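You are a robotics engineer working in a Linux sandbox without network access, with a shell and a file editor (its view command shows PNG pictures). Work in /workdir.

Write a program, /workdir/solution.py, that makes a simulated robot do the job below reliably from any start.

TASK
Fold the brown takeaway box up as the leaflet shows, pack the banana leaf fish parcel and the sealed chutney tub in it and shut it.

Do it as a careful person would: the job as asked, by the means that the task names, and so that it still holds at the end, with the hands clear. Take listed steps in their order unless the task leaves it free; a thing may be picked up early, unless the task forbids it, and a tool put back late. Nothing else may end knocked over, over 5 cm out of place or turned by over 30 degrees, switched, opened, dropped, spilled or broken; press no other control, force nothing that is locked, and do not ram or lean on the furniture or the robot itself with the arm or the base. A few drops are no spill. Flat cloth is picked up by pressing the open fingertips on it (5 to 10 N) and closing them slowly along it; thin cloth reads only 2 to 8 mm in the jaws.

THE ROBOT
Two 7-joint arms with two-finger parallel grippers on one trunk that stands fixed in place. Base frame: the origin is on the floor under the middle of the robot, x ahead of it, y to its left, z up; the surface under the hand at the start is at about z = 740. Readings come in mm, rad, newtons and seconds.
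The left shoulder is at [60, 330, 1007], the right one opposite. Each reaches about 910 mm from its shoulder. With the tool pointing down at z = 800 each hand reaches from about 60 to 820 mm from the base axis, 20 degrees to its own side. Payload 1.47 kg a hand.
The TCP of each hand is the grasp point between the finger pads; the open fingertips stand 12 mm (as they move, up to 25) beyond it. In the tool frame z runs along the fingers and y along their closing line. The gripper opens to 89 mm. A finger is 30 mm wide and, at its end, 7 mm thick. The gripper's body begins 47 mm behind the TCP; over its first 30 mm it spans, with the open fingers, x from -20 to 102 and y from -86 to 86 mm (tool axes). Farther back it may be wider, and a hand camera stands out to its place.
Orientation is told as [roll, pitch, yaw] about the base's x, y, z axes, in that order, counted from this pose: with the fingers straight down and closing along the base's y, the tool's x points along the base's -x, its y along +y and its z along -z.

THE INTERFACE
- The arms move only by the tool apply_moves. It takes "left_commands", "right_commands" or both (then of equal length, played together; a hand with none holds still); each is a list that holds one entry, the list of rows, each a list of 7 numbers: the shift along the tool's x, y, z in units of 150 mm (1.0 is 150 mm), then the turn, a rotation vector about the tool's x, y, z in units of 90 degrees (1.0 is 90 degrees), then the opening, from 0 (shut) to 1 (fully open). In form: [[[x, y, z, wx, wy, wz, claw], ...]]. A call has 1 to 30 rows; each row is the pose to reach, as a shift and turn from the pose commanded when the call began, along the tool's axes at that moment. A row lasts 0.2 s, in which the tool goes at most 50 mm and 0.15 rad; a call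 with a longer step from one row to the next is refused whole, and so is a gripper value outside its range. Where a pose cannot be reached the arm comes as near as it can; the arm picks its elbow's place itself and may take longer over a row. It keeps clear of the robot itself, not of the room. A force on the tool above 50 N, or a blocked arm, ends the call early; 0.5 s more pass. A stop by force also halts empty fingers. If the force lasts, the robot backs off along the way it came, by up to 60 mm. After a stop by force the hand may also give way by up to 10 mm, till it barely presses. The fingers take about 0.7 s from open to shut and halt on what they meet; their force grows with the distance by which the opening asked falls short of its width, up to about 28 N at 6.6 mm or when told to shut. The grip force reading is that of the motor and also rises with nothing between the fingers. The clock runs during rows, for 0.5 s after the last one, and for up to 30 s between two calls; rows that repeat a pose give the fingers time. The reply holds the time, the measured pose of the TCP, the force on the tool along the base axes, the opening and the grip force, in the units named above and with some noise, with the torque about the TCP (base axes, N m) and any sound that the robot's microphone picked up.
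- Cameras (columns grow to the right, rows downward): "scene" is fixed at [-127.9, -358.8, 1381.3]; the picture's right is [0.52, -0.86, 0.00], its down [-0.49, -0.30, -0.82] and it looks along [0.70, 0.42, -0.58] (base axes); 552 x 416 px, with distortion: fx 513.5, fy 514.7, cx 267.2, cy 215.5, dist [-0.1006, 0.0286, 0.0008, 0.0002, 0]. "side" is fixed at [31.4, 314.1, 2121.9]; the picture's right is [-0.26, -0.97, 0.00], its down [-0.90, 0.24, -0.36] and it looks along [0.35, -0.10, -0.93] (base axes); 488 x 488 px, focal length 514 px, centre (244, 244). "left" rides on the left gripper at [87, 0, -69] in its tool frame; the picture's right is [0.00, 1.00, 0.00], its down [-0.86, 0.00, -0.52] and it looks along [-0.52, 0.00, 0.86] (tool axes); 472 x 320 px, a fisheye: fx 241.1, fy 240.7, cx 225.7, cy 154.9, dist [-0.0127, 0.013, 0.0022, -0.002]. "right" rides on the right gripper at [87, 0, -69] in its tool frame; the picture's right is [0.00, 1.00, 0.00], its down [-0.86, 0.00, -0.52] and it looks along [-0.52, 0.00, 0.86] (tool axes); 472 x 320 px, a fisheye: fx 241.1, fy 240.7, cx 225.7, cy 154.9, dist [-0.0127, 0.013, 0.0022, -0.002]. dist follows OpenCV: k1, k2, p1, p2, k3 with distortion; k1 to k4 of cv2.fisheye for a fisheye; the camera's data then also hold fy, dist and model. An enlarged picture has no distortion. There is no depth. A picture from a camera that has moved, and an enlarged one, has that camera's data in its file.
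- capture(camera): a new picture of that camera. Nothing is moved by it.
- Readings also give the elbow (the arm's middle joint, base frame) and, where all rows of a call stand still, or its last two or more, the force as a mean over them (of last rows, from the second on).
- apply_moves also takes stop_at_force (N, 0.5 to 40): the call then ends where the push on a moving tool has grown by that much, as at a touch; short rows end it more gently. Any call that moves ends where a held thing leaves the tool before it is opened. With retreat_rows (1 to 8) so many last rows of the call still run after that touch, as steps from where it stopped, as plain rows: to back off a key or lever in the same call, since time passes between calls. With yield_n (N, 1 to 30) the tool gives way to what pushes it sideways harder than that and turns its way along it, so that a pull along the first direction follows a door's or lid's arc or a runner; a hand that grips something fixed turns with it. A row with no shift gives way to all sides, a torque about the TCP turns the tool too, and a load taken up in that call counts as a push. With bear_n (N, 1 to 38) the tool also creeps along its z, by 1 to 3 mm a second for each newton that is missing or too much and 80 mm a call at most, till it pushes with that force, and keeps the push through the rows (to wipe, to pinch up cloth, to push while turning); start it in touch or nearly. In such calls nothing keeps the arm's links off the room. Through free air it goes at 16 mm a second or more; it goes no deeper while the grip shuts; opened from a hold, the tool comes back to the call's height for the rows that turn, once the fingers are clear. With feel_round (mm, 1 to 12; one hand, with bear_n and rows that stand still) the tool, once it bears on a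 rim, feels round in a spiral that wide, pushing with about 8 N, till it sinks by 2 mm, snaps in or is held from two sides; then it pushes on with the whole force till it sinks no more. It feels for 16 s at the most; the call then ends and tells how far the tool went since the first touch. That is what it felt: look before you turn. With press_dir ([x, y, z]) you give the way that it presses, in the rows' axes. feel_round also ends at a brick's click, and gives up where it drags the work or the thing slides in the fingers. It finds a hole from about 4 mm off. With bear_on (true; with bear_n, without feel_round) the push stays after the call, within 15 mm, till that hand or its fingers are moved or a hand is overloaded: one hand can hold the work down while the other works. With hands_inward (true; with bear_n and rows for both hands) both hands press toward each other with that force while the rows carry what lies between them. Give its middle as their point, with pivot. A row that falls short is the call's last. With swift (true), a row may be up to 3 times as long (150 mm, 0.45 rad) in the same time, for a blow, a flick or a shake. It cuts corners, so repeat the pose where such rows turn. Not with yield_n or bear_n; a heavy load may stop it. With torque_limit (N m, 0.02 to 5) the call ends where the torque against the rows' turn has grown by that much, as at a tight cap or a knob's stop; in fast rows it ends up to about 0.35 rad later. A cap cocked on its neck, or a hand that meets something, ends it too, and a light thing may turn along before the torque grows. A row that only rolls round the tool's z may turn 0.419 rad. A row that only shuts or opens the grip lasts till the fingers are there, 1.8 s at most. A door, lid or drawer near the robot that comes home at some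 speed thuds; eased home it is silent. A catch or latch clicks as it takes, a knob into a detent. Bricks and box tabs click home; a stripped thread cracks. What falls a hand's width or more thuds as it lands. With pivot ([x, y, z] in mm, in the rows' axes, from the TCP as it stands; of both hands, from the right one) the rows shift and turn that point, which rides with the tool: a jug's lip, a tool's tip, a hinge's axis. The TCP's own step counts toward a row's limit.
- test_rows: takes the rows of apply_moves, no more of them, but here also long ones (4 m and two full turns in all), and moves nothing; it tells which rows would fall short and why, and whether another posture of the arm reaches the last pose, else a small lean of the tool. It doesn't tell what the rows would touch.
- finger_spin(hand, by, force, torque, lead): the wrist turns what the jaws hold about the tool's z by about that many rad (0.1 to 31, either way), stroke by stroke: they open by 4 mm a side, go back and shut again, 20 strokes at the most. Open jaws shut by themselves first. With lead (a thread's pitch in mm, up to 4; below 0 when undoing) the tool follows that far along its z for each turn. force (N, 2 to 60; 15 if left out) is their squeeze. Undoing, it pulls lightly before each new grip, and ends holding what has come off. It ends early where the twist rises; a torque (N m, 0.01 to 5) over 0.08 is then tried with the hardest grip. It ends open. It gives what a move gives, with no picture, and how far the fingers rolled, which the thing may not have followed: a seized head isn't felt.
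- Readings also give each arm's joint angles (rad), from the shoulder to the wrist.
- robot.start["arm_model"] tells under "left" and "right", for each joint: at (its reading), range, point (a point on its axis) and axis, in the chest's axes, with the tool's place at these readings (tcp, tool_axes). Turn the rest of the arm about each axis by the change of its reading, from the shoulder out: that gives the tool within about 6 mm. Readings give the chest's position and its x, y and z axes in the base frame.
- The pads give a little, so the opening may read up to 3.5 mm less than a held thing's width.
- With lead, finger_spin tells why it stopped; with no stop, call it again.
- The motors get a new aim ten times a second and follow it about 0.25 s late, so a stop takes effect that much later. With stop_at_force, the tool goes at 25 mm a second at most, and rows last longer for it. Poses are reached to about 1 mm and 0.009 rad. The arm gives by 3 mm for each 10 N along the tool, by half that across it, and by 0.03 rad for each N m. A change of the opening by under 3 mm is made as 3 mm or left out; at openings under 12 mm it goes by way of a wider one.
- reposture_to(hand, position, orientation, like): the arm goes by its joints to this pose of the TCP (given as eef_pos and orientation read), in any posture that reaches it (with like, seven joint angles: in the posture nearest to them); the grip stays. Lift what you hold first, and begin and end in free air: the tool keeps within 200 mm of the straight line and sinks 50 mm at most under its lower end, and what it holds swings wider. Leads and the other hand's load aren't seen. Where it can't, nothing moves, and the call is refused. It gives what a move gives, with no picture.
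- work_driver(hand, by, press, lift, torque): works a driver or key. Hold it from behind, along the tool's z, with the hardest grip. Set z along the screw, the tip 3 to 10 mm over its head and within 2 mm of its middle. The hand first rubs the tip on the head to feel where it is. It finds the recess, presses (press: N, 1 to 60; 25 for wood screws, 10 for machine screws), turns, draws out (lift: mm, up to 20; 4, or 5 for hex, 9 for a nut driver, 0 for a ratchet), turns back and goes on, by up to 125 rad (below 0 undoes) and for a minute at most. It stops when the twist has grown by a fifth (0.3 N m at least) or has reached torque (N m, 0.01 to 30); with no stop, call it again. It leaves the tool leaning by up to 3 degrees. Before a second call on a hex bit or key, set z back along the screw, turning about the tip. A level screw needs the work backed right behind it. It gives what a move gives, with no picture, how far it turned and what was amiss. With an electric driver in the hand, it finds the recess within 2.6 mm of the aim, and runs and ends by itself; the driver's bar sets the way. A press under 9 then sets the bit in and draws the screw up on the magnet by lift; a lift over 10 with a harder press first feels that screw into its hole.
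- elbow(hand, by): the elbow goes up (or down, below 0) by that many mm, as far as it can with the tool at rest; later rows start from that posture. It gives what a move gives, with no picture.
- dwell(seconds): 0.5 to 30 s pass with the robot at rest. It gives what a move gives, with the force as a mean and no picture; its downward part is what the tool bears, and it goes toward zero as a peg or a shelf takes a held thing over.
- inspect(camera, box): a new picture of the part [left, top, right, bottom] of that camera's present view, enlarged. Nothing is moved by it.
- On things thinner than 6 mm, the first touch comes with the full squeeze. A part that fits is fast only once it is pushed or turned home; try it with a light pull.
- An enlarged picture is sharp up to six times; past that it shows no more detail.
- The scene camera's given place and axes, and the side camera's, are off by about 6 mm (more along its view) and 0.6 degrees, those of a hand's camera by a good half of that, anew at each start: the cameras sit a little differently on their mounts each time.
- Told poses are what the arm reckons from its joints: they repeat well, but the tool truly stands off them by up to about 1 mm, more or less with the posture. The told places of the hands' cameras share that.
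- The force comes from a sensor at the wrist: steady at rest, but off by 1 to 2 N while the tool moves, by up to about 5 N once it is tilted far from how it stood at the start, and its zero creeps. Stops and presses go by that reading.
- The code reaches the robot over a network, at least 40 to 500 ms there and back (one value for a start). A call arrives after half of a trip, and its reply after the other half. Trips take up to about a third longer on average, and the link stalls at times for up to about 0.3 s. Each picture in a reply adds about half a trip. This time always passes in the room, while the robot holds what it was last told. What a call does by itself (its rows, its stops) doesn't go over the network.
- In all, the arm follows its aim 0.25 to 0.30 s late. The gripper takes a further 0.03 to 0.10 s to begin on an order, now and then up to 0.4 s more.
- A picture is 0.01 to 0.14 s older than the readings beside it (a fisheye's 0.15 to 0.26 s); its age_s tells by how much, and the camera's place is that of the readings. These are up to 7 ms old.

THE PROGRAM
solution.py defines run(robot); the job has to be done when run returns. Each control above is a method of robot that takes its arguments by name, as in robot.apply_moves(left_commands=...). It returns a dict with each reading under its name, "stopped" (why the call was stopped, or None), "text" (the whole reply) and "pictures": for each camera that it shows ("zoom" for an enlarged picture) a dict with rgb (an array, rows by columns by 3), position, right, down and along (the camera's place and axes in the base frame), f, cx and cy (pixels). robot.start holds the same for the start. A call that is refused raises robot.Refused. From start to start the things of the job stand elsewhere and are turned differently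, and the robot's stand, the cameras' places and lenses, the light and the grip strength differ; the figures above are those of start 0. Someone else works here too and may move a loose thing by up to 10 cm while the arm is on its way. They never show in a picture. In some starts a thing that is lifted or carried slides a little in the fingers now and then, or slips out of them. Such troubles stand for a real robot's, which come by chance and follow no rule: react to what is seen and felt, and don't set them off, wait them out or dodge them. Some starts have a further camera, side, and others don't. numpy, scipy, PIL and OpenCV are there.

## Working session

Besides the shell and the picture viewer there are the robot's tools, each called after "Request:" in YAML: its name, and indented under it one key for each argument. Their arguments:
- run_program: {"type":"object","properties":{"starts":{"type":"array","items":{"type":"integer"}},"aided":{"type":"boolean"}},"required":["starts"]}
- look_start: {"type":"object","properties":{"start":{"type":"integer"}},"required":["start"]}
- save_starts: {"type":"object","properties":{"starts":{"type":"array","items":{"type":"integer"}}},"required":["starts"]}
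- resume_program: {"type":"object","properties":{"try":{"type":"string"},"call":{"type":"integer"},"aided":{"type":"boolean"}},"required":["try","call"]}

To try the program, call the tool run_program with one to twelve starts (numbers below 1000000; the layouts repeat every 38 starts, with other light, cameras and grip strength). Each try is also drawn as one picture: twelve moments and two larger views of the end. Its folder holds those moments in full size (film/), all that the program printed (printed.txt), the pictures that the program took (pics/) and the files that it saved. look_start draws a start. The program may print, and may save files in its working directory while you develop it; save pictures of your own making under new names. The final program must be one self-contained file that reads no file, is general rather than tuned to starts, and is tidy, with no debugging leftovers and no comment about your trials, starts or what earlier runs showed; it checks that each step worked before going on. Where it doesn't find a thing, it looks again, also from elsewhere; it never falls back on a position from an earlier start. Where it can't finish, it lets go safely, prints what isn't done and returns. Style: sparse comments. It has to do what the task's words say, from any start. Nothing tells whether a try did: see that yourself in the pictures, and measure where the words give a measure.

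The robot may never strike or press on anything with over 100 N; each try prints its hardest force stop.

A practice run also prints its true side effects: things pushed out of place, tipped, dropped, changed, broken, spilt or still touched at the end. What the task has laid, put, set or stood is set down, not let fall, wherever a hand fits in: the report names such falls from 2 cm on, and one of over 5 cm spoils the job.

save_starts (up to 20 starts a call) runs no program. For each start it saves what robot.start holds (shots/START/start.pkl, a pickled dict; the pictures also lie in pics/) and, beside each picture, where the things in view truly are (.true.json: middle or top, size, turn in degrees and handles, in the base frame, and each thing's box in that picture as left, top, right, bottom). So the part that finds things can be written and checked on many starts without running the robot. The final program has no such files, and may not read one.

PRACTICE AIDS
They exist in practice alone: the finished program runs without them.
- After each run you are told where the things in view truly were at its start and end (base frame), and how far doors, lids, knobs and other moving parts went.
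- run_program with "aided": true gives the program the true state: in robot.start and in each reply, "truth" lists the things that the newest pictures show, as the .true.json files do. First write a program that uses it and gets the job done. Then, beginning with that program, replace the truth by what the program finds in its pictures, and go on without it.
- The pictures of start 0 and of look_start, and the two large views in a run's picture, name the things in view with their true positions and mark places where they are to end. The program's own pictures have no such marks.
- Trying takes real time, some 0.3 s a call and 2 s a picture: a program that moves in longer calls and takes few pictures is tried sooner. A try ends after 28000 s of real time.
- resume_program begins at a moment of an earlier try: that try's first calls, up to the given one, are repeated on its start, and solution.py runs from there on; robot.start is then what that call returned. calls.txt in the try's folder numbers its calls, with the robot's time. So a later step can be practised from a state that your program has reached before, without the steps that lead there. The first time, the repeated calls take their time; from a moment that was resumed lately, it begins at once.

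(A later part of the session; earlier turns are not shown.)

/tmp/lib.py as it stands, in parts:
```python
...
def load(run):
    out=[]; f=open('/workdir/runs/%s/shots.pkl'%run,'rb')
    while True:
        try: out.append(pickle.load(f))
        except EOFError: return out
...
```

View /tmp/a.png

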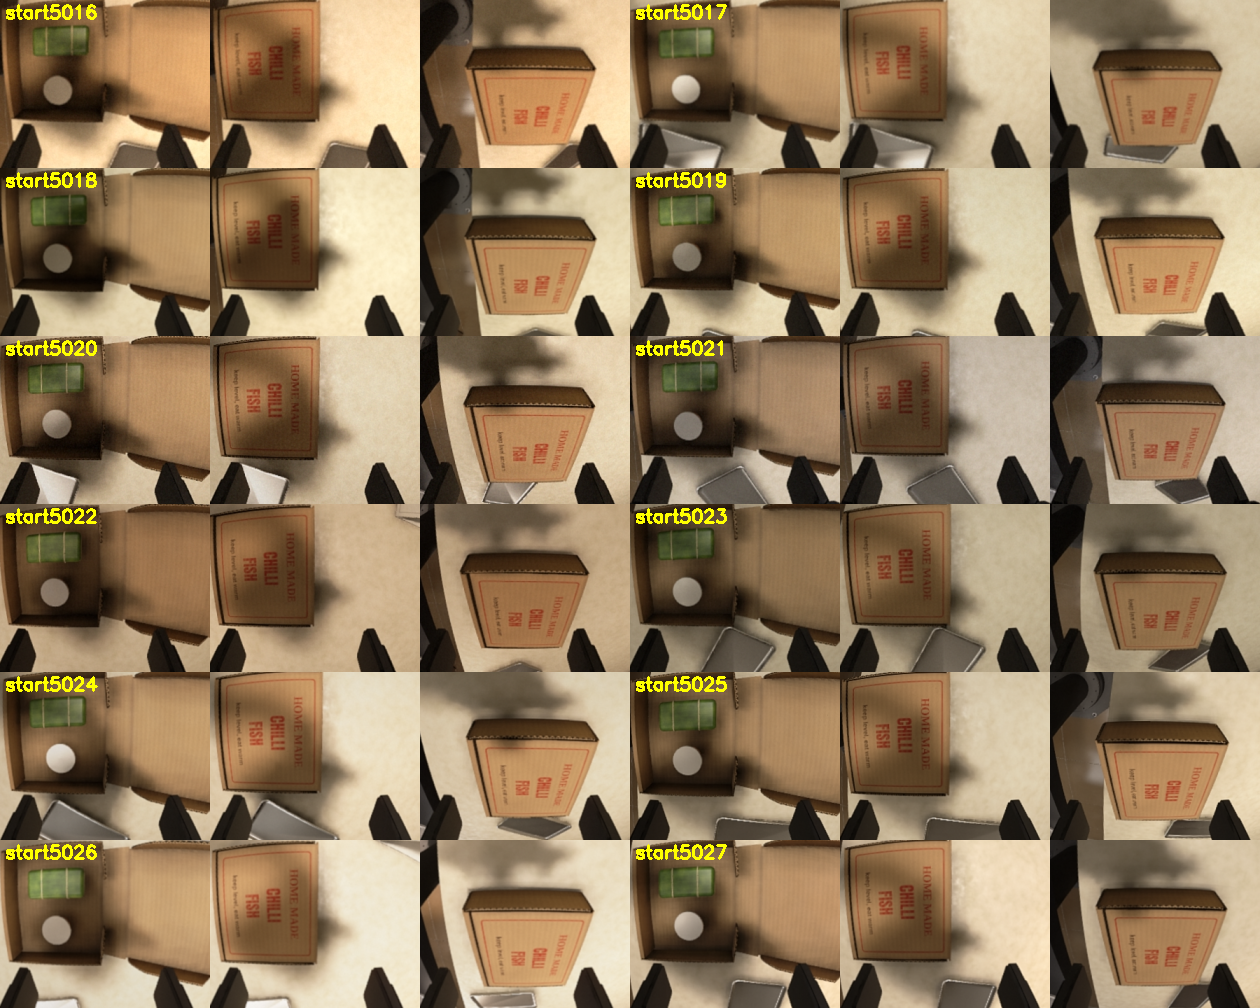

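```bash
cd /workdir/runs/075_start5020/pics; python3 - <<'E'
import cv2,numpy as np
n=['336_right','343_right','346_right','361_right','368_right','372_right']
ims=[cv2.resize(cv2.imread(k+'.png'),None,fx=.85,fy=.85) for k in n]
for im,k in zip(ims,n): cv2.putText(im,k,(5,18),0,.6,(0,255,255),2)
cv2.imwrite('/tmp/a.png',np.vstack([np.hstack(ims[:3]),np.hstack(ims[3:])]))
E
python3 -c "
import json
for k in ('346_right','372_right'): print(json.load(open(k+'.json'))['position'])"
```

```text
[394.3, -332.2, 906.9]
[416.8, -251.1, 906.7]
```

View /tmp/a.png

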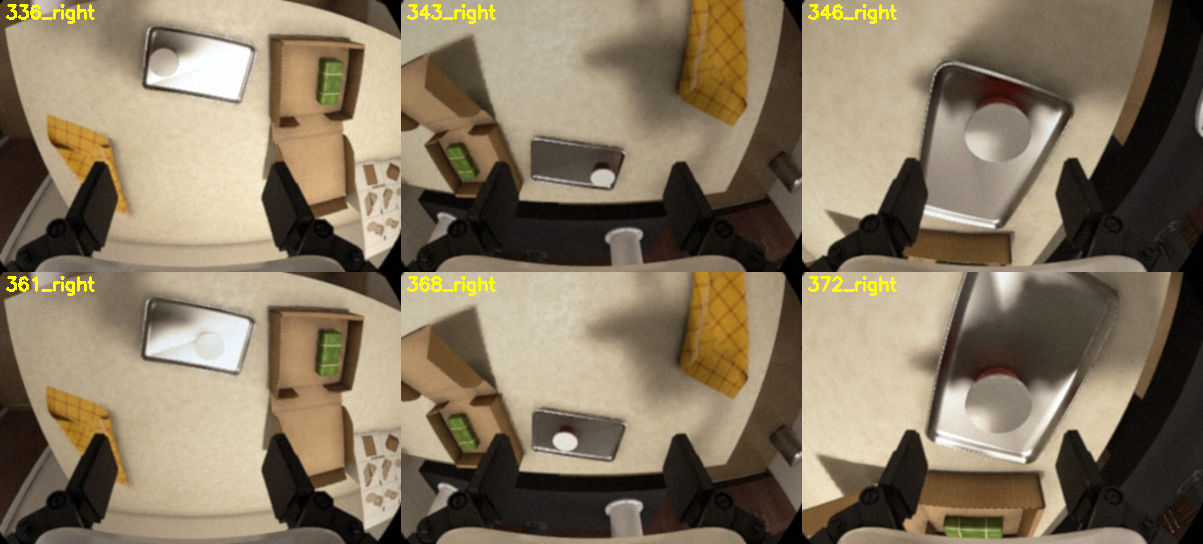

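Request:
run_program:
  starts: [5028,5029,5030,5031,5032,5033,5034,5035,5036,5037,5038,5039]

```text
start 5028: the program ran to its end; ended at 935 s after 367 calls; force stops 0; side effects: none; picture: runs/076_start5028/film.png
truly, at the start (base frame, mm): brown takeaway box middle [499.0, 127.0, 741.0], turned -100.0 degrees; banana leaf fish parcel middle [597.0, -154.0, 758.0], turned 7.0 degrees; brown takeaway box inside top [501.0, 126.0, 743.0], turned -100.0 degrees; sealed chutney tub middle [609.0, -250.0, 760.0], turned 7.0 degrees; small steel tray middle [602.0, -190.0, 746.0], turned 7.0 degrees; brown takeaway box right back ear middle [588.0, -15.0, 741.0], turned to 0.0 degrees (shut 90.0, open 0.0); brown takeaway box left front ear middle [410.0, 268.0, 741.0], turned to -0.0 degrees (shut 90.0, open 0.0); brown takeaway box front wall middle [389.0, 146.0, 741.0], turned to -0.0 degrees (shut 90.0, open 0.0); yellow napkin middle [711.0, -459.0, 746.0], its own corners [[637.0, -458.0, 741.0], [534.0, -554.0, 742.0], [721.0, -397.0, 742.0], [905.0, -393.0, 749.0]], 54% lying open; brown takeaway box wall top middle [361.0, 151.0, 741.0], turned to -0.0 degrees (shut 90.0, open 0.0); brown takeaway box inner wall middle [334.0, 155.0, 741.0], turned to -0.0 degrees (shut 90.0, open 0.0); brown takeaway box left side middle [521.0, 249.0, 741.0], turned to 0.0 degrees (shut 90.0, open 0.0); brown takeaway box right lid wing middle [698.0, -24.0, 741.0], turned to 0.0 degrees (shut 90.0, open 0.0); brown takeaway box right side middle [478.0, 4.0, 741.0], turned to 0.0 degrees (shut 90.0, open 0.0); brown takeaway box right front ear middle [367.0, 24.0, 741.0], turned to -0.0 degrees (shut 90.0, open 0.0); brown takeaway box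 left back ear middle [630.0, 230.0, 741.0], turned to 0.0 degrees (shut 90.0, open 0.0)
truly, at the end (base frame, mm): brown takeaway box middle [403.0, 60.0, 741.0], turned -82.0 degrees; banana leaf fish parcel middle [407.0, 98.0, 757.0], turned 98.0 degrees; brown takeaway box inside top [405.0, 61.0, 743.0], turned -82.0 degrees; sealed chutney tub middle [416.0, 13.0, 759.0], turned 7.0 degrees; brown takeaway box left side middle [389.0, 159.0, 767.0], turned to 89.2 degrees (shut 90.0, open 0.0); brown takeaway box left lid wing middle [393.0, 153.0, 772.0], turned to 93.2 degrees (shut 90.0, open 0.0); brown takeaway box left front ear middle [311.0, 118.0, 767.0], turned to 89.6 degrees (shut 90.0, open 0.0); brown takeaway box left back ear middle [476.0, 143.0, 767.0], turned to 89.5 degrees (shut 90.0, open 0.0); brown takeaway box wall top middle [321.0, 48.0, 792.0], turned to 82.7 degrees (shut 90.0, open 0.0)
truly, parts that move: brown takeaway box right back ear turns from 90 (shut) to 0 (open) degrees: 0 at the start, -24.1 to 144.9 on the way, 89.5 at the end; brown takeaway box left front ear turns from 90 (shut) to 0 (open) degrees: -0 at the start, -26 to 145.7 on the way, 89.6 at the end; brown takeaway box front wall turns from 90 (shut) to 0 (open) degrees: -0 at the start, -0 to 90.8 on the way, 89.5 at the end; brown takeaway box wall top turns from 90 (shut) to 0 (open) degrees: -0 at the start, -0 to 98.4 on the way, 82.7 at the end; brown takeaway box inner wall turns from 90 (shut) to 0 (open) degrees: -0 at the start, -0 to 110.3 on the way, 96.4 at the end; brown takeaway box left side turns from 90 (shut) to 0 (open) degrees: 0 at the start, 0 to 145.5 on the way, 89.2 at the end; brown takeaway box right lid wing turns from 90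 (shut) to 0 (open) degrees: 0 at the start, 0 to 159.1 on the way, 93.8 at the end; brown takeaway box right side turns from 90 (shut) to 0 (open) degrees: 0 at the start, 0 to 144.8 on the way, 89.2 at the end
front wall: the inner wall is not down

start 5029: the program ran to its end; ended at 928 s after 354 calls; force stops 0; side effects: none; picture: runs/076_start5029/film.png
truly, at the start (base frame, mm): brown takeaway box middle [505.0, 127.0, 741.0], turned -70.0 degrees; banana leaf fish parcel middle [510.0, -112.0, 758.0], turned 88.0 degrees; brown takeaway box inside top [506.0, 127.0, 743.0], turned -70.0 degrees; sealed chutney tub middle [606.0, -116.0, 760.0], turned 88.0 degrees; brown takeaway box left side middle [462.0, 243.0, 741.0], turned to 0.0 degrees (shut 90.0, open 0.0); brown takeaway box left front ear middle [357.0, 205.0, 741.0], turned to -0.0 degrees (shut 90.0, open 0.0); brown takeaway box front wall middle [399.0, 89.0, 741.0], turned to -0.0 degrees (shut 90.0, open 0.0); brown takeaway box wall top middle [373.0, 79.0, 741.0], turned to -0.0 degrees (shut 90.0, open 0.0); brown takeaway box inner wall middle [346.0, 70.0, 741.0], turned to -0.0 degrees (shut 90.0, open 0.0); brown takeaway box left back ear middle [567.0, 281.0, 741.0], turned to 0.0 degrees (shut 90.0, open 0.0); brown takeaway box back wall middle [610.0, 165.0, 741.0], turned to -0.0 degrees (shut 90.0, open 0.0); brown takeaway box right side middle [547.0, 10.0, 741.0], turned to 0.0 degrees (shut 90.0, open 0.0); brown takeaway box right front ear middle [441.0, -28.0, 741.0], turned to -0.0 degrees (shut 90.0, open 0.0); brown takeaway box right back ear middle [651.0, 48.0, 741.0], turned to 0.0 degrees (shut 90.0, open 0.0); brown takeaway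 box lid middle [710.0, 201.0, 741.0], turned to 0.0 degrees (shut 90.0, open 0.0); brown takeaway box left lid wing middle [674.0, 309.0, 741.0], turned to 0.0 degrees (shut 90.0, open 0.0)
truly, at the end (base frame, mm): brown takeaway box middle [444.0, 71.0, 741.0], turned -74.0 degrees; banana leaf fish parcel middle [439.0, 108.0, 757.0], turned 106.0 degrees; brown takeaway box inside top [445.0, 71.0, 743.0], turned -74.0 degrees; sealed chutney tub middle [461.0, 33.0, 759.0], turned 83.0 degrees; brown takeaway box left side middle [416.0, 166.0, 767.0], turned to 89.2 degrees (shut 90.0, open 0.0); brown takeaway box left lid wing middle [421.0, 161.0, 772.0], turned to 92.9 degrees (shut 90.0, open 0.0); brown takeaway box left front ear middle [344.0, 115.0, 767.0], turned to 89.6 degrees (shut 90.0, open 0.0); brown takeaway box left back ear middle [504.0, 162.0, 767.0], turned to 89.4 degrees (shut 90.0, open 0.0)
truly, parts that move: brown takeaway box left side turns from 90 (shut) to 0 (open) degrees: 0 at the start, 0 to 146.7 on the way, 89.2 at the end; brown takeaway box left front ear turns from 90 (shut) to 0 (open) degrees: -0 at the start, -27.9 to 147 on the way, 89.6 at the end; brown takeaway box front wall turns from 90 (shut) to 0 (open) degrees: -0 at the start, -0 to 90.6 on the way, 89.4 at the end; brown takeaway box wall top turns from 90 (shut) to 0 (open) degrees: -0 at the start, -0 to 98.4 on the way, 86.4 at the end; brown takeaway box inner wall turns from 90 (shut) to 0 (open) degrees: -0 at the start, -0 to 110.2 on the way, 92.7 at the end; brown takeaway box left back ear turns from 90 (shut) to 0 (open) degrees: 0 at the start, -27.9 to 143 on the way, 89.4 at the end; brown takeaway box back wall turns from 90 (shut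) to 0 (open) degrees: -0 at the start, -1.4 to 90.5 on the way, 87.5 at the end; brown takeaway box right side turns from 90 (shut) to 0 (open) degrees: 0 at the start, 0 to 144.4 on the way, 89.2 at the end
tub: it is not in the jaws

start 5030: the program ran to its end; ended at 908 s after 333 calls; force stops 0; side effects: none; picture: runs/076_start5030/film.png
truly, at the start (base frame, mm): brown takeaway box middle [547.0, 146.0, 741.0], turned -82.0 degrees; banana leaf fish parcel middle [546.0, -148.0, 758.0], turned -21.0 degrees; brown takeaway box inside top [549.0, 147.0, 743.0], turned -82.0 degrees; sealed chutney tub middle [512.0, -238.0, 760.0], turned -21.0 degrees; small steel tray middle [534.0, -182.0, 746.0], turned -21.0 degrees; brown takeaway box left front ear middle [419.0, 254.0, 741.0], turned to -0.0 degrees (shut 90.0, open 0.0); brown takeaway box front wall middle [436.0, 131.0, 741.0], turned to -0.0 degrees (shut 90.0, open 0.0); brown takeaway box wall top middle [408.0, 128.0, 741.0], turned to -0.0 degrees (shut 90.0, open 0.0); brown takeaway box inner wall middle [380.0, 124.0, 741.0], turned to -0.0 degrees (shut 90.0, open 0.0); brown takeaway box left side middle [530.0, 270.0, 741.0], turned to 0.0 degrees (shut 90.0, open 0.0); brown takeaway box right front ear middle [452.0, 8.0, 741.0], turned to -0.0 degrees (shut 90.0, open 0.0); brown takeaway box right side middle [564.0, 23.0, 741.0], turned to 0.0 degrees (shut 90.0, open 0.0); brown takeaway box left back ear middle [640.0, 284.0, 741.0], turned to 0.0 degrees (shut 90.0, open 0.0); brown takeaway box back wall middle [658.0, 162.0, 741.0], turned to -0.0 degrees (shut 90.0, open 0.0); brown takeaway box right back ear middle [674.0, 39.0, 741.0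], turned to 0.0 degrees (shut 90.0, open 0.0)
truly, at the end (base frame, mm): brown takeaway box middle [402.0, 59.0, 741.0], turned -82.0 degrees; banana leaf fish parcel middle [404.0, 97.0, 757.0], turned 98.0 degrees; brown takeaway box inside top [404.0, 59.0, 743.0], turned -82.0 degrees; sealed chutney tub middle [413.0, 14.0, 759.0], turned -20.0 degrees; brown takeaway box left side middle [389.0, 158.0, 767.0], turned to 89.2 degrees (shut 90.0, open 0.0); brown takeaway box left lid wing middle [393.0, 153.0, 773.0], turned to 92.5 degrees (shut 90.0, open 0.0); brown takeaway box left front ear middle [310.0, 117.0, 767.0], turned to 89.6 degrees (shut 90.0, open 0.0); brown takeaway box left back ear middle [475.0, 141.0, 767.0], turned to 89.4 degrees (shut 90.0, open 0.0); brown takeaway box wall top middle [320.0, 48.0, 792.0], turned to 86.1 degrees (shut 90.0, open 0.0)
truly, parts that move: brown takeaway box left front ear turns from 90 (shut) to 0 (open) degrees: -0 at the start, -26.6 to 145.1 on the way, 89.6 at the end; brown takeaway box front wall turns from 90 (shut) to 0 (open) degrees: -0 at the start, -0 to 90.7 on the way, 89.4 at the end; brown takeaway box wall top turns from 90 (shut) to 0 (open) degrees: -0 at the start, -0 to 98.5 on the way, 86.1 at the end; brown takeaway box inner wall turns from 90 (shut) to 0 (open) degrees: -0 at the start, -0 to 107.9 on the way, 93 at the end; brown takeaway box left side turns from 90 (shut) to 0 (open) degrees: 0 at the start, 0 to 145.7 on the way, 89.2 at the end; brown takeaway box right front ear turns from 90 (shut) to 0 (open) degrees: -0 at the start, -27.7 to 143.7 on the way, 89.6 at the end; brown takeaway box right side turns from 90 (shut) to 0 (open) degrees: 0 at the start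, 0 to 146.1 on the way, 89.2 at the end; brown takeaway box left back ear turns from 90 (shut) to 0 (open) degrees: 0 at the start, -26.6 to 142.9 on the way, 89.4 at the end

start 5031: the program ran to its end; ended at 910 s after 337 calls; force stops 0; side effects: none; picture: runs/076_start5031/film.png
truly, at the start (base frame, mm): brown takeaway box middle [458.0, 126.0, 741.0], turned 33.0 degrees; banana leaf fish parcel middle [515.0, -230.0, 758.0], turned 11.0 degrees; brown takeaway box inside top [457.0, 127.0, 743.0], turned 33.0 degrees; sealed chutney tub middle [535.0, -324.0, 760.0], turned 11.0 degrees; brown takeaway box back wall middle [397.0, 220.0, 741.0], turned to -0.0 degrees (shut 90.0, open 0.0); small steel tray middle [523.0, -266.0, 746.0], turned 11.0 degrees; brown takeaway box right back ear middle [502.0, 286.0, 741.0], turned to 0.0 degrees (shut 90.0, open 0.0); brown takeaway box right side middle [562.0, 193.0, 741.0], turned to -0.0 degrees (shut 90.0, open 0.0); brown takeaway box left back ear middle [293.0, 152.0, 741.0], turned to 0.0 degrees (shut 90.0, open 0.0); brown takeaway box left side middle [353.0, 59.0, 741.0], turned to 0.0 degrees (shut 90.0, open 0.0); brown takeaway box left front ear middle [414.0, -36.0, 741.0], turned to -0.0 degrees (shut 90.0, open 0.0); brown takeaway box lid middle [340.0, 309.0, 741.0], turned to 0.0 degrees (shut 90.0, open 0.0); brown takeaway box front wall middle [518.0, 31.0, 741.0], turned to -0.0 degrees (shut 90.0, open 0.0); brown takeaway box right lid wing middle [434.0, 374.0, 741.0], turned to 0.0 degrees (shut 90.0, open 0.0); brown takeaway box left lid wing middle [242.0, 251.0, 741.0], turned to 0.0 degrees (shut 90.0, open 0.0); brown takeaway box wall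 top middle [533.0, 8.0, 741.0], turned to -0.0 degrees (shut 90.0, open 0.0)
truly, at the end (base frame, mm): brown takeaway box middle [403.0, 62.0, 741.0], turned -82.0 degrees; banana leaf fish parcel middle [405.0, 98.0, 757.0], turned 98.0 degrees; brown takeaway box inside top [405.0, 62.0, 743.0], turned -82.0 degrees; sealed chutney tub middle [414.0, 16.0, 759.0], turned 12.0 degrees; brown takeaway box left side middle [389.0, 161.0, 767.0], turned to 89.2 degrees (shut 90.0, open 0.0); brown takeaway box left lid wing middle [394.0, 155.0, 772.0], turned to 92.9 degrees (shut 90.0, open 0.0); brown takeaway box left front ear middle [311.0, 120.0, 767.0], turned to 89.6 degrees (shut 90.0, open 0.0); small steel tray middle [523.0, -266.0, 746.0], turned 11.0 degrees; brown takeaway box left back ear middle [476.0, 144.0, 767.0], turned to 89.4 degrees (shut 90.0, open 0.0); brown takeaway box wall top middle [320.0, 51.0, 792.0], turned to 86.3 degrees (shut 90.0, open 0.0)
truly, parts that move: brown takeaway box back wall turns from 90 (shut) to 0 (open) degrees: -0 at the start, -0.6 to 90.5 on the way, 87.5 at the end; brown takeaway box right back ear turns from 90 (shut) to 0 (open) degrees: 0 at the start, -24.9 to 144.9 on the way, 89.4 at the end; brown takeaway box right side turns from 90 (shut) to 0 (open) degrees: -0 at the start, -0 to 145.2 on the way, 89.6 at the end; brown takeaway box left back ear turns from 90 (shut) to 0 (open) degrees: 0 at the start, -25.4 to 142.4 on the way, 89.4 at the end; brown takeaway box left side turns from 90 (shut) to 0 (open) degrees: 0 at the start, 0 to 145.3 on the way, 89.2 at the end; brown takeaway box left front ear turns from 90 (shut) to 0 (open) degrees: -0 at the start, -25.4 to 143.3 on the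 way, 89.6 at the end; brown takeaway box lid turns from 90 (shut) to 0 (open) degrees: 0 at the start, -1.2 to 92.4 on the way, 92.4 at the end; brown takeaway box front wall turns from 90 (shut) to 0 (open) degrees: -0 at the start, -0 to 90.7 on the way, 89.4 at the end

start 5032: the program ran to its end; ended at 935 s after 332 calls; force stops 0; side effects: none; picture: runs/076_start5032/film.png
truly, at the start (base frame, mm): brown takeaway box middle [446.0, 278.0, 741.0], turned -103.0 degrees; banana leaf fish parcel middle [470.0, -90.0, 758.0], turned -38.0 degrees; brown takeaway box inside top [447.0, 277.0, 743.0], turned -103.0 degrees; sealed chutney tub middle [411.0, -165.0, 760.0], turned -38.0 degrees; small steel tray middle [448.0, -118.0, 746.0], turned -38.0 degrees; brown takeaway box left side middle [474.0, 398.0, 741.0], turned to 0.0 degrees (shut 90.0, open 0.0); brown takeaway box front wall middle [337.0, 304.0, 741.0], turned to -0.0 degrees (shut 90.0, open 0.0); brown takeaway box left front ear middle [365.0, 424.0, 741.0], turned to -0.0 degrees (shut 90.0, open 0.0); brown takeaway box wall top middle [309.0, 310.0, 741.0], turned to -0.0 degrees (shut 90.0, open 0.0); brown takeaway box inner wall middle [282.0, 317.0, 741.0], turned to -0.0 degrees (shut 90.0, open 0.0); brown takeaway box back wall middle [554.0, 252.0, 741.0], turned to -0.0 degrees (shut 90.0, open 0.0); brown takeaway box left back ear middle [583.0, 372.0, 741.0], turned to 0.0 degrees (shut 90.0, open 0.0); brown takeaway box right side middle [417.0, 157.0, 741.0], turned to 0.0 degrees (shut 90.0, open 0.0); brown takeaway box right front ear middle [307.0, 183.0, 741.0], turned to -0.0 degrees (shut 90.0, open 0.0); brown takeaway box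 right back ear middle [525.0, 131.0, 741.0], turned to 0.0 degrees (shut 90.0, open 0.0); brown takeaway box lid middle [658.0, 227.0, 741.0], turned to 0.0 degrees (shut 90.0, open 0.0)
truly, at the end (base frame, mm): brown takeaway box middle [394.0, 105.0, 741.0], turned -78.0 degrees; banana leaf fish parcel middle [389.0, 138.0, 757.0], turned -78.0 degrees; brown takeaway box inside top [396.0, 105.0, 743.0], turned -78.0 degrees; sealed chutney tub middle [409.0, 59.0, 759.0], turned -38.0 degrees; brown takeaway box left lid wing middle [379.0, 197.0, 772.0], turned to 93.2 degrees (shut 90.0, open 0.0); brown takeaway box left side middle [374.0, 202.0, 767.0], turned to 89.3 degrees (shut 90.0, open 0.0); brown takeaway box left front ear middle [298.0, 156.0, 767.0], turned to 89.6 degrees (shut 90.0, open 0.0); brown takeaway box left back ear middle [461.0, 192.0, 767.0], turned to 89.5 degrees (shut 90.0, open 0.0); brown takeaway box wall top middle [312.0, 88.0, 792.0], turned to 86.0 degrees (shut 90.0, open 0.0); brown takeaway box lid middle [401.0, 106.0, 791.0], turned to 92.6 degrees (shut 90.0, open 0.0); brown takeaway box lid flap middle [320.0, 89.0, 771.0], turned to 87.1 degrees (shut 90.0, open 0.0); brown takeaway box inner wall middle [316.0, 89.0, 767.0], turned to 93.1 degrees (shut 90.0, open 0.0); brown takeaway box front wall middle [309.0, 87.0, 767.0], turned to 89.4 degrees (shut 90.0, open 0.0)
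truly, parts that move: brown takeaway box left side turns from 90 (shut) to 0 (open) degrees: 0 at the start, 0 to 146.6 on the way, 89.3 at the end; brown takeaway box front wall turns from 90 (shut) to 0 (open) degrees: -0 at the start, -0 to 90.7 on the way, 89.4 at the end; brown takeaway box left front ear turns from 90 (shut) to 0 (open) degrees: -0 at the start, -27.9 to 143.6 on the way, 89.6 at the end; brown takeaway box wall top turns from 90 (shut) to 0 (open) degrees: -0 at the start, -0 to 98.4 on the way, 86 at the end; brown takeaway box inner wall turns from 90 (shut) to 0 (open) degrees: -0 at the start, -0 to 109.3 on the way, 93.1 at the end; brown takeaway box back wall turns from 90 (shut) to 0 (open) degrees: -0 at the start, -0.4 to 90.5 on the way, 87.5 at the end; brown takeaway box left back ear turns from 90 (shut) to 0 (open) degrees: 0 at the start, -27.9 to 141 on the way, 89.5 at the end; brown takeaway box right side turns from 90 (shut) to 0 (open) degrees: 0 at the start, 0 to 145.7 on the way, 89.3 at the end

start 5033: the program ran to its end; ended at 890 s after 331 calls; force stops 0; side effects: none; picture: runs/076_start5033/film.png
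truly, at the start (base frame, mm): brown takeaway box middle [516.0, -3.0, 741.0], turned -100.0 degrees; banana leaf fish parcel middle [460.0, -263.0, 758.0], turned 24.0 degrees; brown takeaway box inside top [517.0, -3.0, 743.0], turned -100.0 degrees; sealed chutney tub middle [499.0, -351.0, 760.0], turned 24.0 degrees; brown takeaway box left side middle [537.0, 119.0, 741.0], turned to 0.0 degrees (shut 90.0, open 0.0); small steel tray middle [475.0, -296.0, 746.0], turned 24.0 degrees; brown takeaway box left front ear middle [427.0, 139.0, 741.0], turned to -0.0 degrees (shut 90.0, open 0.0); brown takeaway box left back ear middle [647.0, 100.0, 741.0], turned to 0.0 degrees (shut 90.0, open 0.0); brown takeaway box front wall middle [406.0, 17.0, 741.0], turned to -0.0 degrees (shut 90.0, open 0.0); brown takeaway box back wall middle [626.0, -22.0, 741.0], turned to -0.0 degrees (shut 90.0, open 0.0); brown takeaway box wall top middle [378.0, 22.0, 741.0], turned to -0.0 degrees (shut 90.0, open 0.0); brown takeaway box inner wall middle [350.0, 26.0, 741.0], turned to -0.0 degrees (shut 90.0, open 0.0); brown takeaway box right side middle [494.0, -125.0, 741.0], turned to 0.0 degrees (shut 90.0, open 0.0); brown takeaway box left lid wing middle [754.0, 71.0, 741.0], turned to 0.0 degrees (shut 90.0, open 0.0); brown takeaway box right front ear middle [383.0, -105.0, 741.0], turned to -0.0 degrees (shut 90.0, open 0.0); brown takeaway box lid middle [731.0, -41.0, 741.0], turned to 0.0 degrees (shut 90.0, open 0.0)
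truly, at the end (base frame, mm): brown takeaway box middle [445.0, 68.0, 741.0], turned -74.0 degrees; banana leaf fish parcel middle [438.0, 105.0, 757.0], turned 105.0 degrees; brown takeaway box inside top [447.0, 69.0, 743.0], turned -74.0 degrees; sealed chutney tub middle [463.0, 26.0, 759.0], turned 25.0 degrees; small steel tray middle [475.0, -296.0, 746.0], turned 24.0 degrees; brown takeaway box left side middle [418.0, 164.0, 767.0], turned to 89.2 degrees (shut 90.0, open 0.0); brown takeaway box left lid wing middle [423.0, 160.0, 772.0], turned to 92.2 degrees (shut 90.0, open 0.0); brown takeaway box left front ear middle [346.0, 113.0, 767.0], turned to 89.6 degrees (shut 90.0, open 0.0); brown takeaway box left back ear middle [506.0, 160.0, 767.0], turned to 89.4 degrees (shut 90.0, open 0.0)
truly, parts that move: brown takeaway box left side turns from 90 (shut) to 0 (open) degrees: 0 at the start, 0 to 146 on the way, 89.2 at the end; brown takeaway box left front ear turns from 90 (shut) to 0 (open) degrees: -0 at the start, -27.5 to 144 on the way, 89.6 at the end; brown takeaway box left back ear turns from 90 (shut) to 0 (open) degrees: 0 at the start, -27.4 to 143.1 on the way, 89.4 at the end; brown takeaway box front wall turns from 90 (shut) to 0 (open) degrees: -0 at the start, -0 to 90.7 on the way, 89.4 at the end; brown takeaway box back wall turns from 90 (shut) to 0 (open) degrees: -0 at the start, -0.2 to 90.5 on the way, 87.5 at the end; brown takeaway box wall top turns from 90 (shut) to 0 (open) degrees: -0 at the start, -0 to 98.3 on the way, 86.8 at the end; brown takeaway box inner wall turns from 90 (shut) to 0 (open) degrees: -0 at the start, -0 to 109.4 on the way, 92.4 at the end; brown takeaway box right side turns from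 90 (shut) to 0 (open) degrees: 0 at the start, 0 to 144.7 on the way, 89.2 at the end

start 5034: the program ran to its end; ended at 996 s after 335 calls; force stops 0; side effects: none; picture: runs/076_start5034/film.png
truly, at the start (base frame, mm): brown takeaway box middle [406.0, 171.0, 741.0], turned -62.0 degrees; banana leaf fish parcel middle [542.0, -97.0, 758.0], turned -13.0 degrees; brown takeaway box inside top [407.0, 172.0, 743.0], turned -62.0 degrees; sealed chutney tub middle [520.0, -191.0, 760.0], turned -13.0 degrees; brown takeaway box back wall middle [504.0, 225.0, 741.0], turned to -0.0 degrees (shut 90.0, open 0.0); brown takeaway box left side middle [346.0, 281.0, 741.0], turned to 0.0 degrees (shut 90.0, open 0.0); brown takeaway box right side middle [465.0, 62.0, 741.0], turned to 0.0 degrees (shut 90.0, open 0.0); brown takeaway box front wall middle [307.0, 118.0, 741.0], turned to -0.0 degrees (shut 90.0, open 0.0); brown takeaway box left back ear middle [444.0, 333.0, 741.0], turned to 0.0 degrees (shut 90.0, open 0.0); brown takeaway box right back ear middle [562.0, 115.0, 741.0], turned to 0.0 degrees (shut 90.0, open 0.0); brown takeaway box wall top middle [282.0, 105.0, 741.0], turned to -0.0 degrees (shut 90.0, open 0.0); brown takeaway box left front ear middle [248.0, 227.0, 741.0], turned to -0.0 degrees (shut 90.0, open 0.0); brown takeaway box right front ear middle [366.0, 9.0, 741.0], turned to -0.0 degrees (shut 90.0, open 0.0); brown takeaway box inner wall middle [258.0, 91.0, 741.0], turned to -0.0 degrees (shut 90.0, open 0.0); brown takeaway box lid middle [598.0, 275.0, 741.0], turned to 0.0 degrees (shut 90.0, open 0.0); brown takeaway box left lid wing middle [546.0, 377.0, 741.0], turned to 0.0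 degrees (shut 90.0, open 0.0)
truly, at the end (base frame, mm): brown takeaway box middle [392.0, 89.0, 741.0], turned -78.0 degrees; banana leaf fish parcel middle [387.0, 126.0, 757.0], turned 102.0 degrees; brown takeaway box inside top [394.0, 89.0, 743.0], turned -78.0 degrees; sealed chutney tub middle [406.0, 48.0, 759.0], turned -14.0 degrees; brown takeaway box left lid wing middle [376.0, 182.0, 773.0], turned to 91.4 degrees (shut 90.0, open 0.0); brown takeaway box left side middle [372.0, 186.0, 767.0], turned to 89.5 degrees (shut 90.0, open 0.0); brown takeaway box left front ear middle [296.0, 140.0, 767.0], turned to 89.6 degrees (shut 90.0, open 0.0); brown takeaway box left back ear middle [459.0, 176.0, 767.0], turned to 89.4 degrees (shut 90.0, open 0.0); brown takeaway box wall top middle [311.0, 72.0, 792.0], turned to 86.4 degrees (shut 90.0, open 0.0); brown takeaway box lid middle [399.0, 90.0, 792.0], turned to 92.2 degrees (shut 90.0, open 0.0); brown takeaway box lid flap middle [319.0, 73.0, 772.0], turned to 87.4 degrees (shut 90.0, open 0.0); brown takeaway box inner wall middle [314.0, 72.0, 767.0], turned to 92.8 degrees (shut 90.0, open 0.0); brown takeaway box front wall middle [307.0, 71.0, 767.0], turned to 89.4 degrees (shut 90.0, open 0.0)
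truly, parts that move: brown takeaway box back wall turns from 90 (shut) to 0 (open) degrees: -0 at the start, -1 to 90.5 on the way, 87.4 at the end; brown takeaway box left side turns from 90 (shut) to 0 (open) degrees: 0 at the start, 0 to 146.5 on the way, 89.5 at the end; brown takeaway box right side turns from 90 (shut) to 0 (open) degrees: 0 at the start, 0 to 146.7 on the way, 89.2 at the end; brown takeaway box front wall turns from 90 (shut) to 0 (open) degrees: -0 at the start, -0 to 90.6 on the way, 89.4 at the end; brown takeaway box left back ear turns from 90 (shut) to 0 (open) degrees: 0 at the start, -27.9 to 144.2 on the way, 89.4 at the end; brown takeaway box right back ear turns from 90 (shut) to 0 (open) degrees: 0 at the start, -27.9 to 142.4 on the way, 89.4 at the end; brown takeaway box wall top turns from 90 (shut) to 0 (open) degrees: -0 at the start, -0 to 98.4 on the way, 86.4 at the end; brown takeaway box left front ear turns from 90 (shut) to 0 (open) degrees: -0 at the start, -27.9 to 143.9 on the way, 89.6 at the end

start 5035: the program ran to its end; ended at 996 s after 333 calls; force stops 0; side effects: none; picture: runs/076_start5035/film.png
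truly, at the start (base frame, mm): brown takeaway box middle [532.0, 176.0, 741.0], turned -132.0 degrees; banana leaf fish parcel middle [497.0, -128.0, 758.0], turned -83.0 degrees; brown takeaway box inside top [533.0, 175.0, 743.0], turned -132.0 degrees; sealed chutney tub middle [401.0, -140.0, 760.0], turned -83.0 degrees; small steel tray middle [461.0, -132.0, 746.0], turned -83.0 degrees; brown takeaway box right back ear middle [530.0, 10.0, 741.0], turned to 0.0 degrees (shut 90.0, open 0.0); brown takeaway box right lid wing middle [619.0, -57.0, 741.0], turned to 0.0 degrees (shut 90.0, open 0.0); brown takeaway box right side middle [448.0, 85.0, 741.0], turned to 0.0 degrees (shut 90.0, open 0.0); brown takeaway box wall top middle [429.0, 271.0, 741.0], turned to -0.0 degrees (shut 90.0, open 0.0); brown takeaway box inner wall middle [408.0, 290.0, 741.0], turned to -0.0 degrees (shut 90.0, open 0.0); brown takeaway box front wall middle [450.0, 252.0, 741.0], turned to -0.0 degrees (shut 90.0, open 0.0); brown takeaway box right front ear middle [365.0, 161.0, 741.0], turned to -0.0 degrees (shut 90.0, open 0.0); brown takeaway box back wall middle [615.0, 101.0, 741.0], turned to -0.0 degrees (shut 90.0, open 0.0); brown takeaway box lid middle [693.0, 29.0, 741.0], turned to 0.0 degrees (shut 90.0, open 0.0); brown takeaway box left front ear middle [533.0, 344.0, 741.0], turned to -0.0 degrees (shut 90.0, open 0.0); brown takeaway box left side middle [616.0, 268.0, 741.0], turned to 0.0 degrees (shut 90.0, open 0.0)
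truly, at the end (base frame, mm): brown takeaway box middle [404.0, 63.0, 741.0], turned -82.0 degrees; banana leaf fish parcel middle [407.0, 99.0, 757.0], turned -82.0 degrees; brown takeaway box inside top [405.0, 63.0, 743.0], turned -82.0 degrees; sealed chutney tub middle [416.0, 13.0, 759.0], turned -82.0 degrees; brown takeaway box left side middle [390.0, 161.0, 767.0], turned to 89.2 degrees (shut 90.0, open 0.0); brown takeaway box left lid wing middle [394.0, 156.0, 772.0], turned to 91.7 degrees (shut 90.0, open 0.0); brown takeaway box left front ear middle [311.0, 121.0, 767.0], turned to 89.6 degrees (shut 90.0, open 0.0); brown takeaway box left back ear middle [476.0, 145.0, 767.0], turned to 89.4 degrees (shut 90.0, open 0.0); brown takeaway box wall top middle [321.0, 51.0, 792.0], turned to 87.7 degrees (shut 90.0, open 0.0)
truly, parts that move: brown takeaway box right back ear turns from 90 (shut) to 0 (open) degrees: 0 at the start, -27.9 to 143.2 on the way, 89.4 at the end; brown takeaway box right lid wing turns from 90 (shut) to 0 (open) degrees: 0 at the start, 0 to 154.6 on the way, 91.6 at the end; brown takeaway box right side turns from 90 (shut) to 0 (open) degrees: 0 at the start, 0 to 146.2 on the way, 89.2 at the end; brown takeaway box wall top turns from 90 (shut) to 0 (open) degrees: -0 at the start, -0 to 98.4 on the way, 87.7 at the end; brown takeaway box inner wall turns from 90 (shut) to 0 (open) degrees: -0 at the start, -0 to 109.3 on the way, 91.5 at the end; brown takeaway box front wall turns from 90 (shut) to 0 (open) degrees: -0 at the start, -0 to 90.7 on the way, 89.4 at the end; brown takeaway box right front ear turns from 90 (shut) to 0 (open) degrees: -0 at the start, -27.9 to 145.9 on the way, 89.6 at the end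; brown takeaway box back wall turns from 90 (shut) to 0 (open) degrees: -0 at the start, -0.1 to 90.5 on the way, 87.5 at the end

start 5036: the program ran to its end; ended at 991 s after 342 calls; force stops 0; side effects: none; picture: runs/076_start5036/film.png
truly, at the start (base frame, mm): brown takeaway box middle [478.0, 181.0, 741.0], turned -11.0 degrees; banana leaf fish parcel middle [408.0, -108.0, 758.0], turned 19.0 degrees; brown takeaway box inside top [478.0, 183.0, 743.0], turned -11.0 degrees; sealed chutney tub middle [440.0, -199.0, 760.0], turned 19.0 degrees; brown takeaway box back wall middle [499.0, 291.0, 741.0], turned to -0.0 degrees (shut 90.0, open 0.0); brown takeaway box right back ear middle [621.0, 267.0, 741.0], turned to 0.0 degrees (shut 90.0, open 0.0); brown takeaway box right side middle [600.0, 158.0, 741.0], turned to 0.0 degrees (shut 90.0, open 0.0); small steel tray middle [420.0, -142.0, 746.0], turned 19.0 degrees; brown takeaway box lid middle [519.0, 396.0, 741.0], turned to 0.0 degrees (shut 90.0, open 0.0); brown takeaway box left back ear middle [377.0, 314.0, 741.0], turned to 0.0 degrees (shut 90.0, open 0.0); brown takeaway box inner wall middle [446.0, 16.0, 741.0], turned to -0.0 degrees (shut 90.0, open 0.0); brown takeaway box right lid wing middle [632.0, 377.0, 741.0], turned to 0.0 degrees (shut 90.0, open 0.0); brown takeaway box left side middle [356.0, 205.0, 741.0], turned to 0.0 degrees (shut 90.0, open 0.0); brown takeaway box wall top middle [452.0, 44.0, 741.0], turned to -0.0 degrees (shut 90.0, open 0.0); brown takeaway box front wall middle [457.0, 72.0, 741.0], turned to -0.0 degrees (shut 90.0, open 0.0); brown takeaway box left lid wing middle [408.0, 420.0, 741.0], turned to 0.0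 degrees (shut 90.0, open 0.0)
truly, at the end (base frame, mm): brown takeaway box middle [392.0, 79.0, 741.0], turned -82.0 degrees; banana leaf fish parcel middle [390.0, 118.0, 757.0], turned 98.0 degrees; brown takeaway box inside top [394.0, 80.0, 743.0], turned -82.0 degrees; sealed chutney tub middle [402.0, 38.0, 759.0], turned 19.0 degrees; brown takeaway box left lid wing middle [383.0, 172.0, 772.0], turned to 92.9 degrees (shut 90.0, open 0.0); brown takeaway box left side middle [379.0, 178.0, 767.0], turned to 89.2 degrees (shut 90.0, open 0.0); brown takeaway box left front ear middle [300.0, 138.0, 767.0], turned to 89.6 degrees (shut 90.0, open 0.0); brown takeaway box left back ear middle [465.0, 161.0, 767.0], turned to 89.5 degrees (shut 90.0, open 0.0); brown takeaway box wall top middle [310.0, 68.0, 792.0], turned to 84.8 degrees (shut 90.0, open 0.0); brown takeaway box lid middle [398.0, 80.0, 792.0], turned to 91.3 degrees (shut 90.0, open 0.0); brown takeaway box lid flap middle [317.0, 69.0, 771.0], turned to 88.5 degrees (shut 90.0, open 0.0); brown takeaway box inner wall middle [313.0, 69.0, 768.0], turned to 94.3 degrees (shut 90.0, open 0.0); small steel tray middle [420.0, -142.0, 746.0], turned 19.0 degrees; brown takeaway box front wall middle [306.0, 68.0, 767.0], turned to 89.4 degrees (shut 90.0, open 0.0)
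truly, parts that move: brown takeaway box back wall turns from 90 (shut) to 0 (open) degrees: -0 at the start, -0.1 to 90.5 on the way, 88.5 at the end; brown takeaway box right back ear turns from 90 (shut) to 0 (open) degrees: 0 at the start, -27.6 to 140.6 on the way, 89.5 at the end; brown takeaway box right side turns from 90 (shut) to 0 (open) degrees: 0 at the start, 0 to 146.1 on the way, 89.2 at the end; brown takeaway box lid turns from 90 (shut) to 0 (open) degrees: 0 at the start, -1.1 to 91.3 on the way, 91.3 at the end; brown takeaway box left back ear turns from 90 (shut) to 0 (open) degrees: 0 at the start, -27.9 to 141.2 on the way, 89.5 at the end; brown takeaway box inner wall turns from 90 (shut) to 0 (open) degrees: -0 at the start, -0 to 110.3 on the way, 94.3 at the end; brown takeaway box right lid wing turns from 90 (shut) to 0 (open) degrees: 0 at the start, 0 to 155.8 on the way, 92.6 at the end; brown takeaway box left side turns from 90 (shut) to 0 (open) degrees: 0 at the start, 0 to 146.6 on the way, 89.2 at the end

start 5037: the program ran to its end; ended at 862 s after 331 calls; force stops 0; side effects: none; picture: runs/076_start5037/film.png
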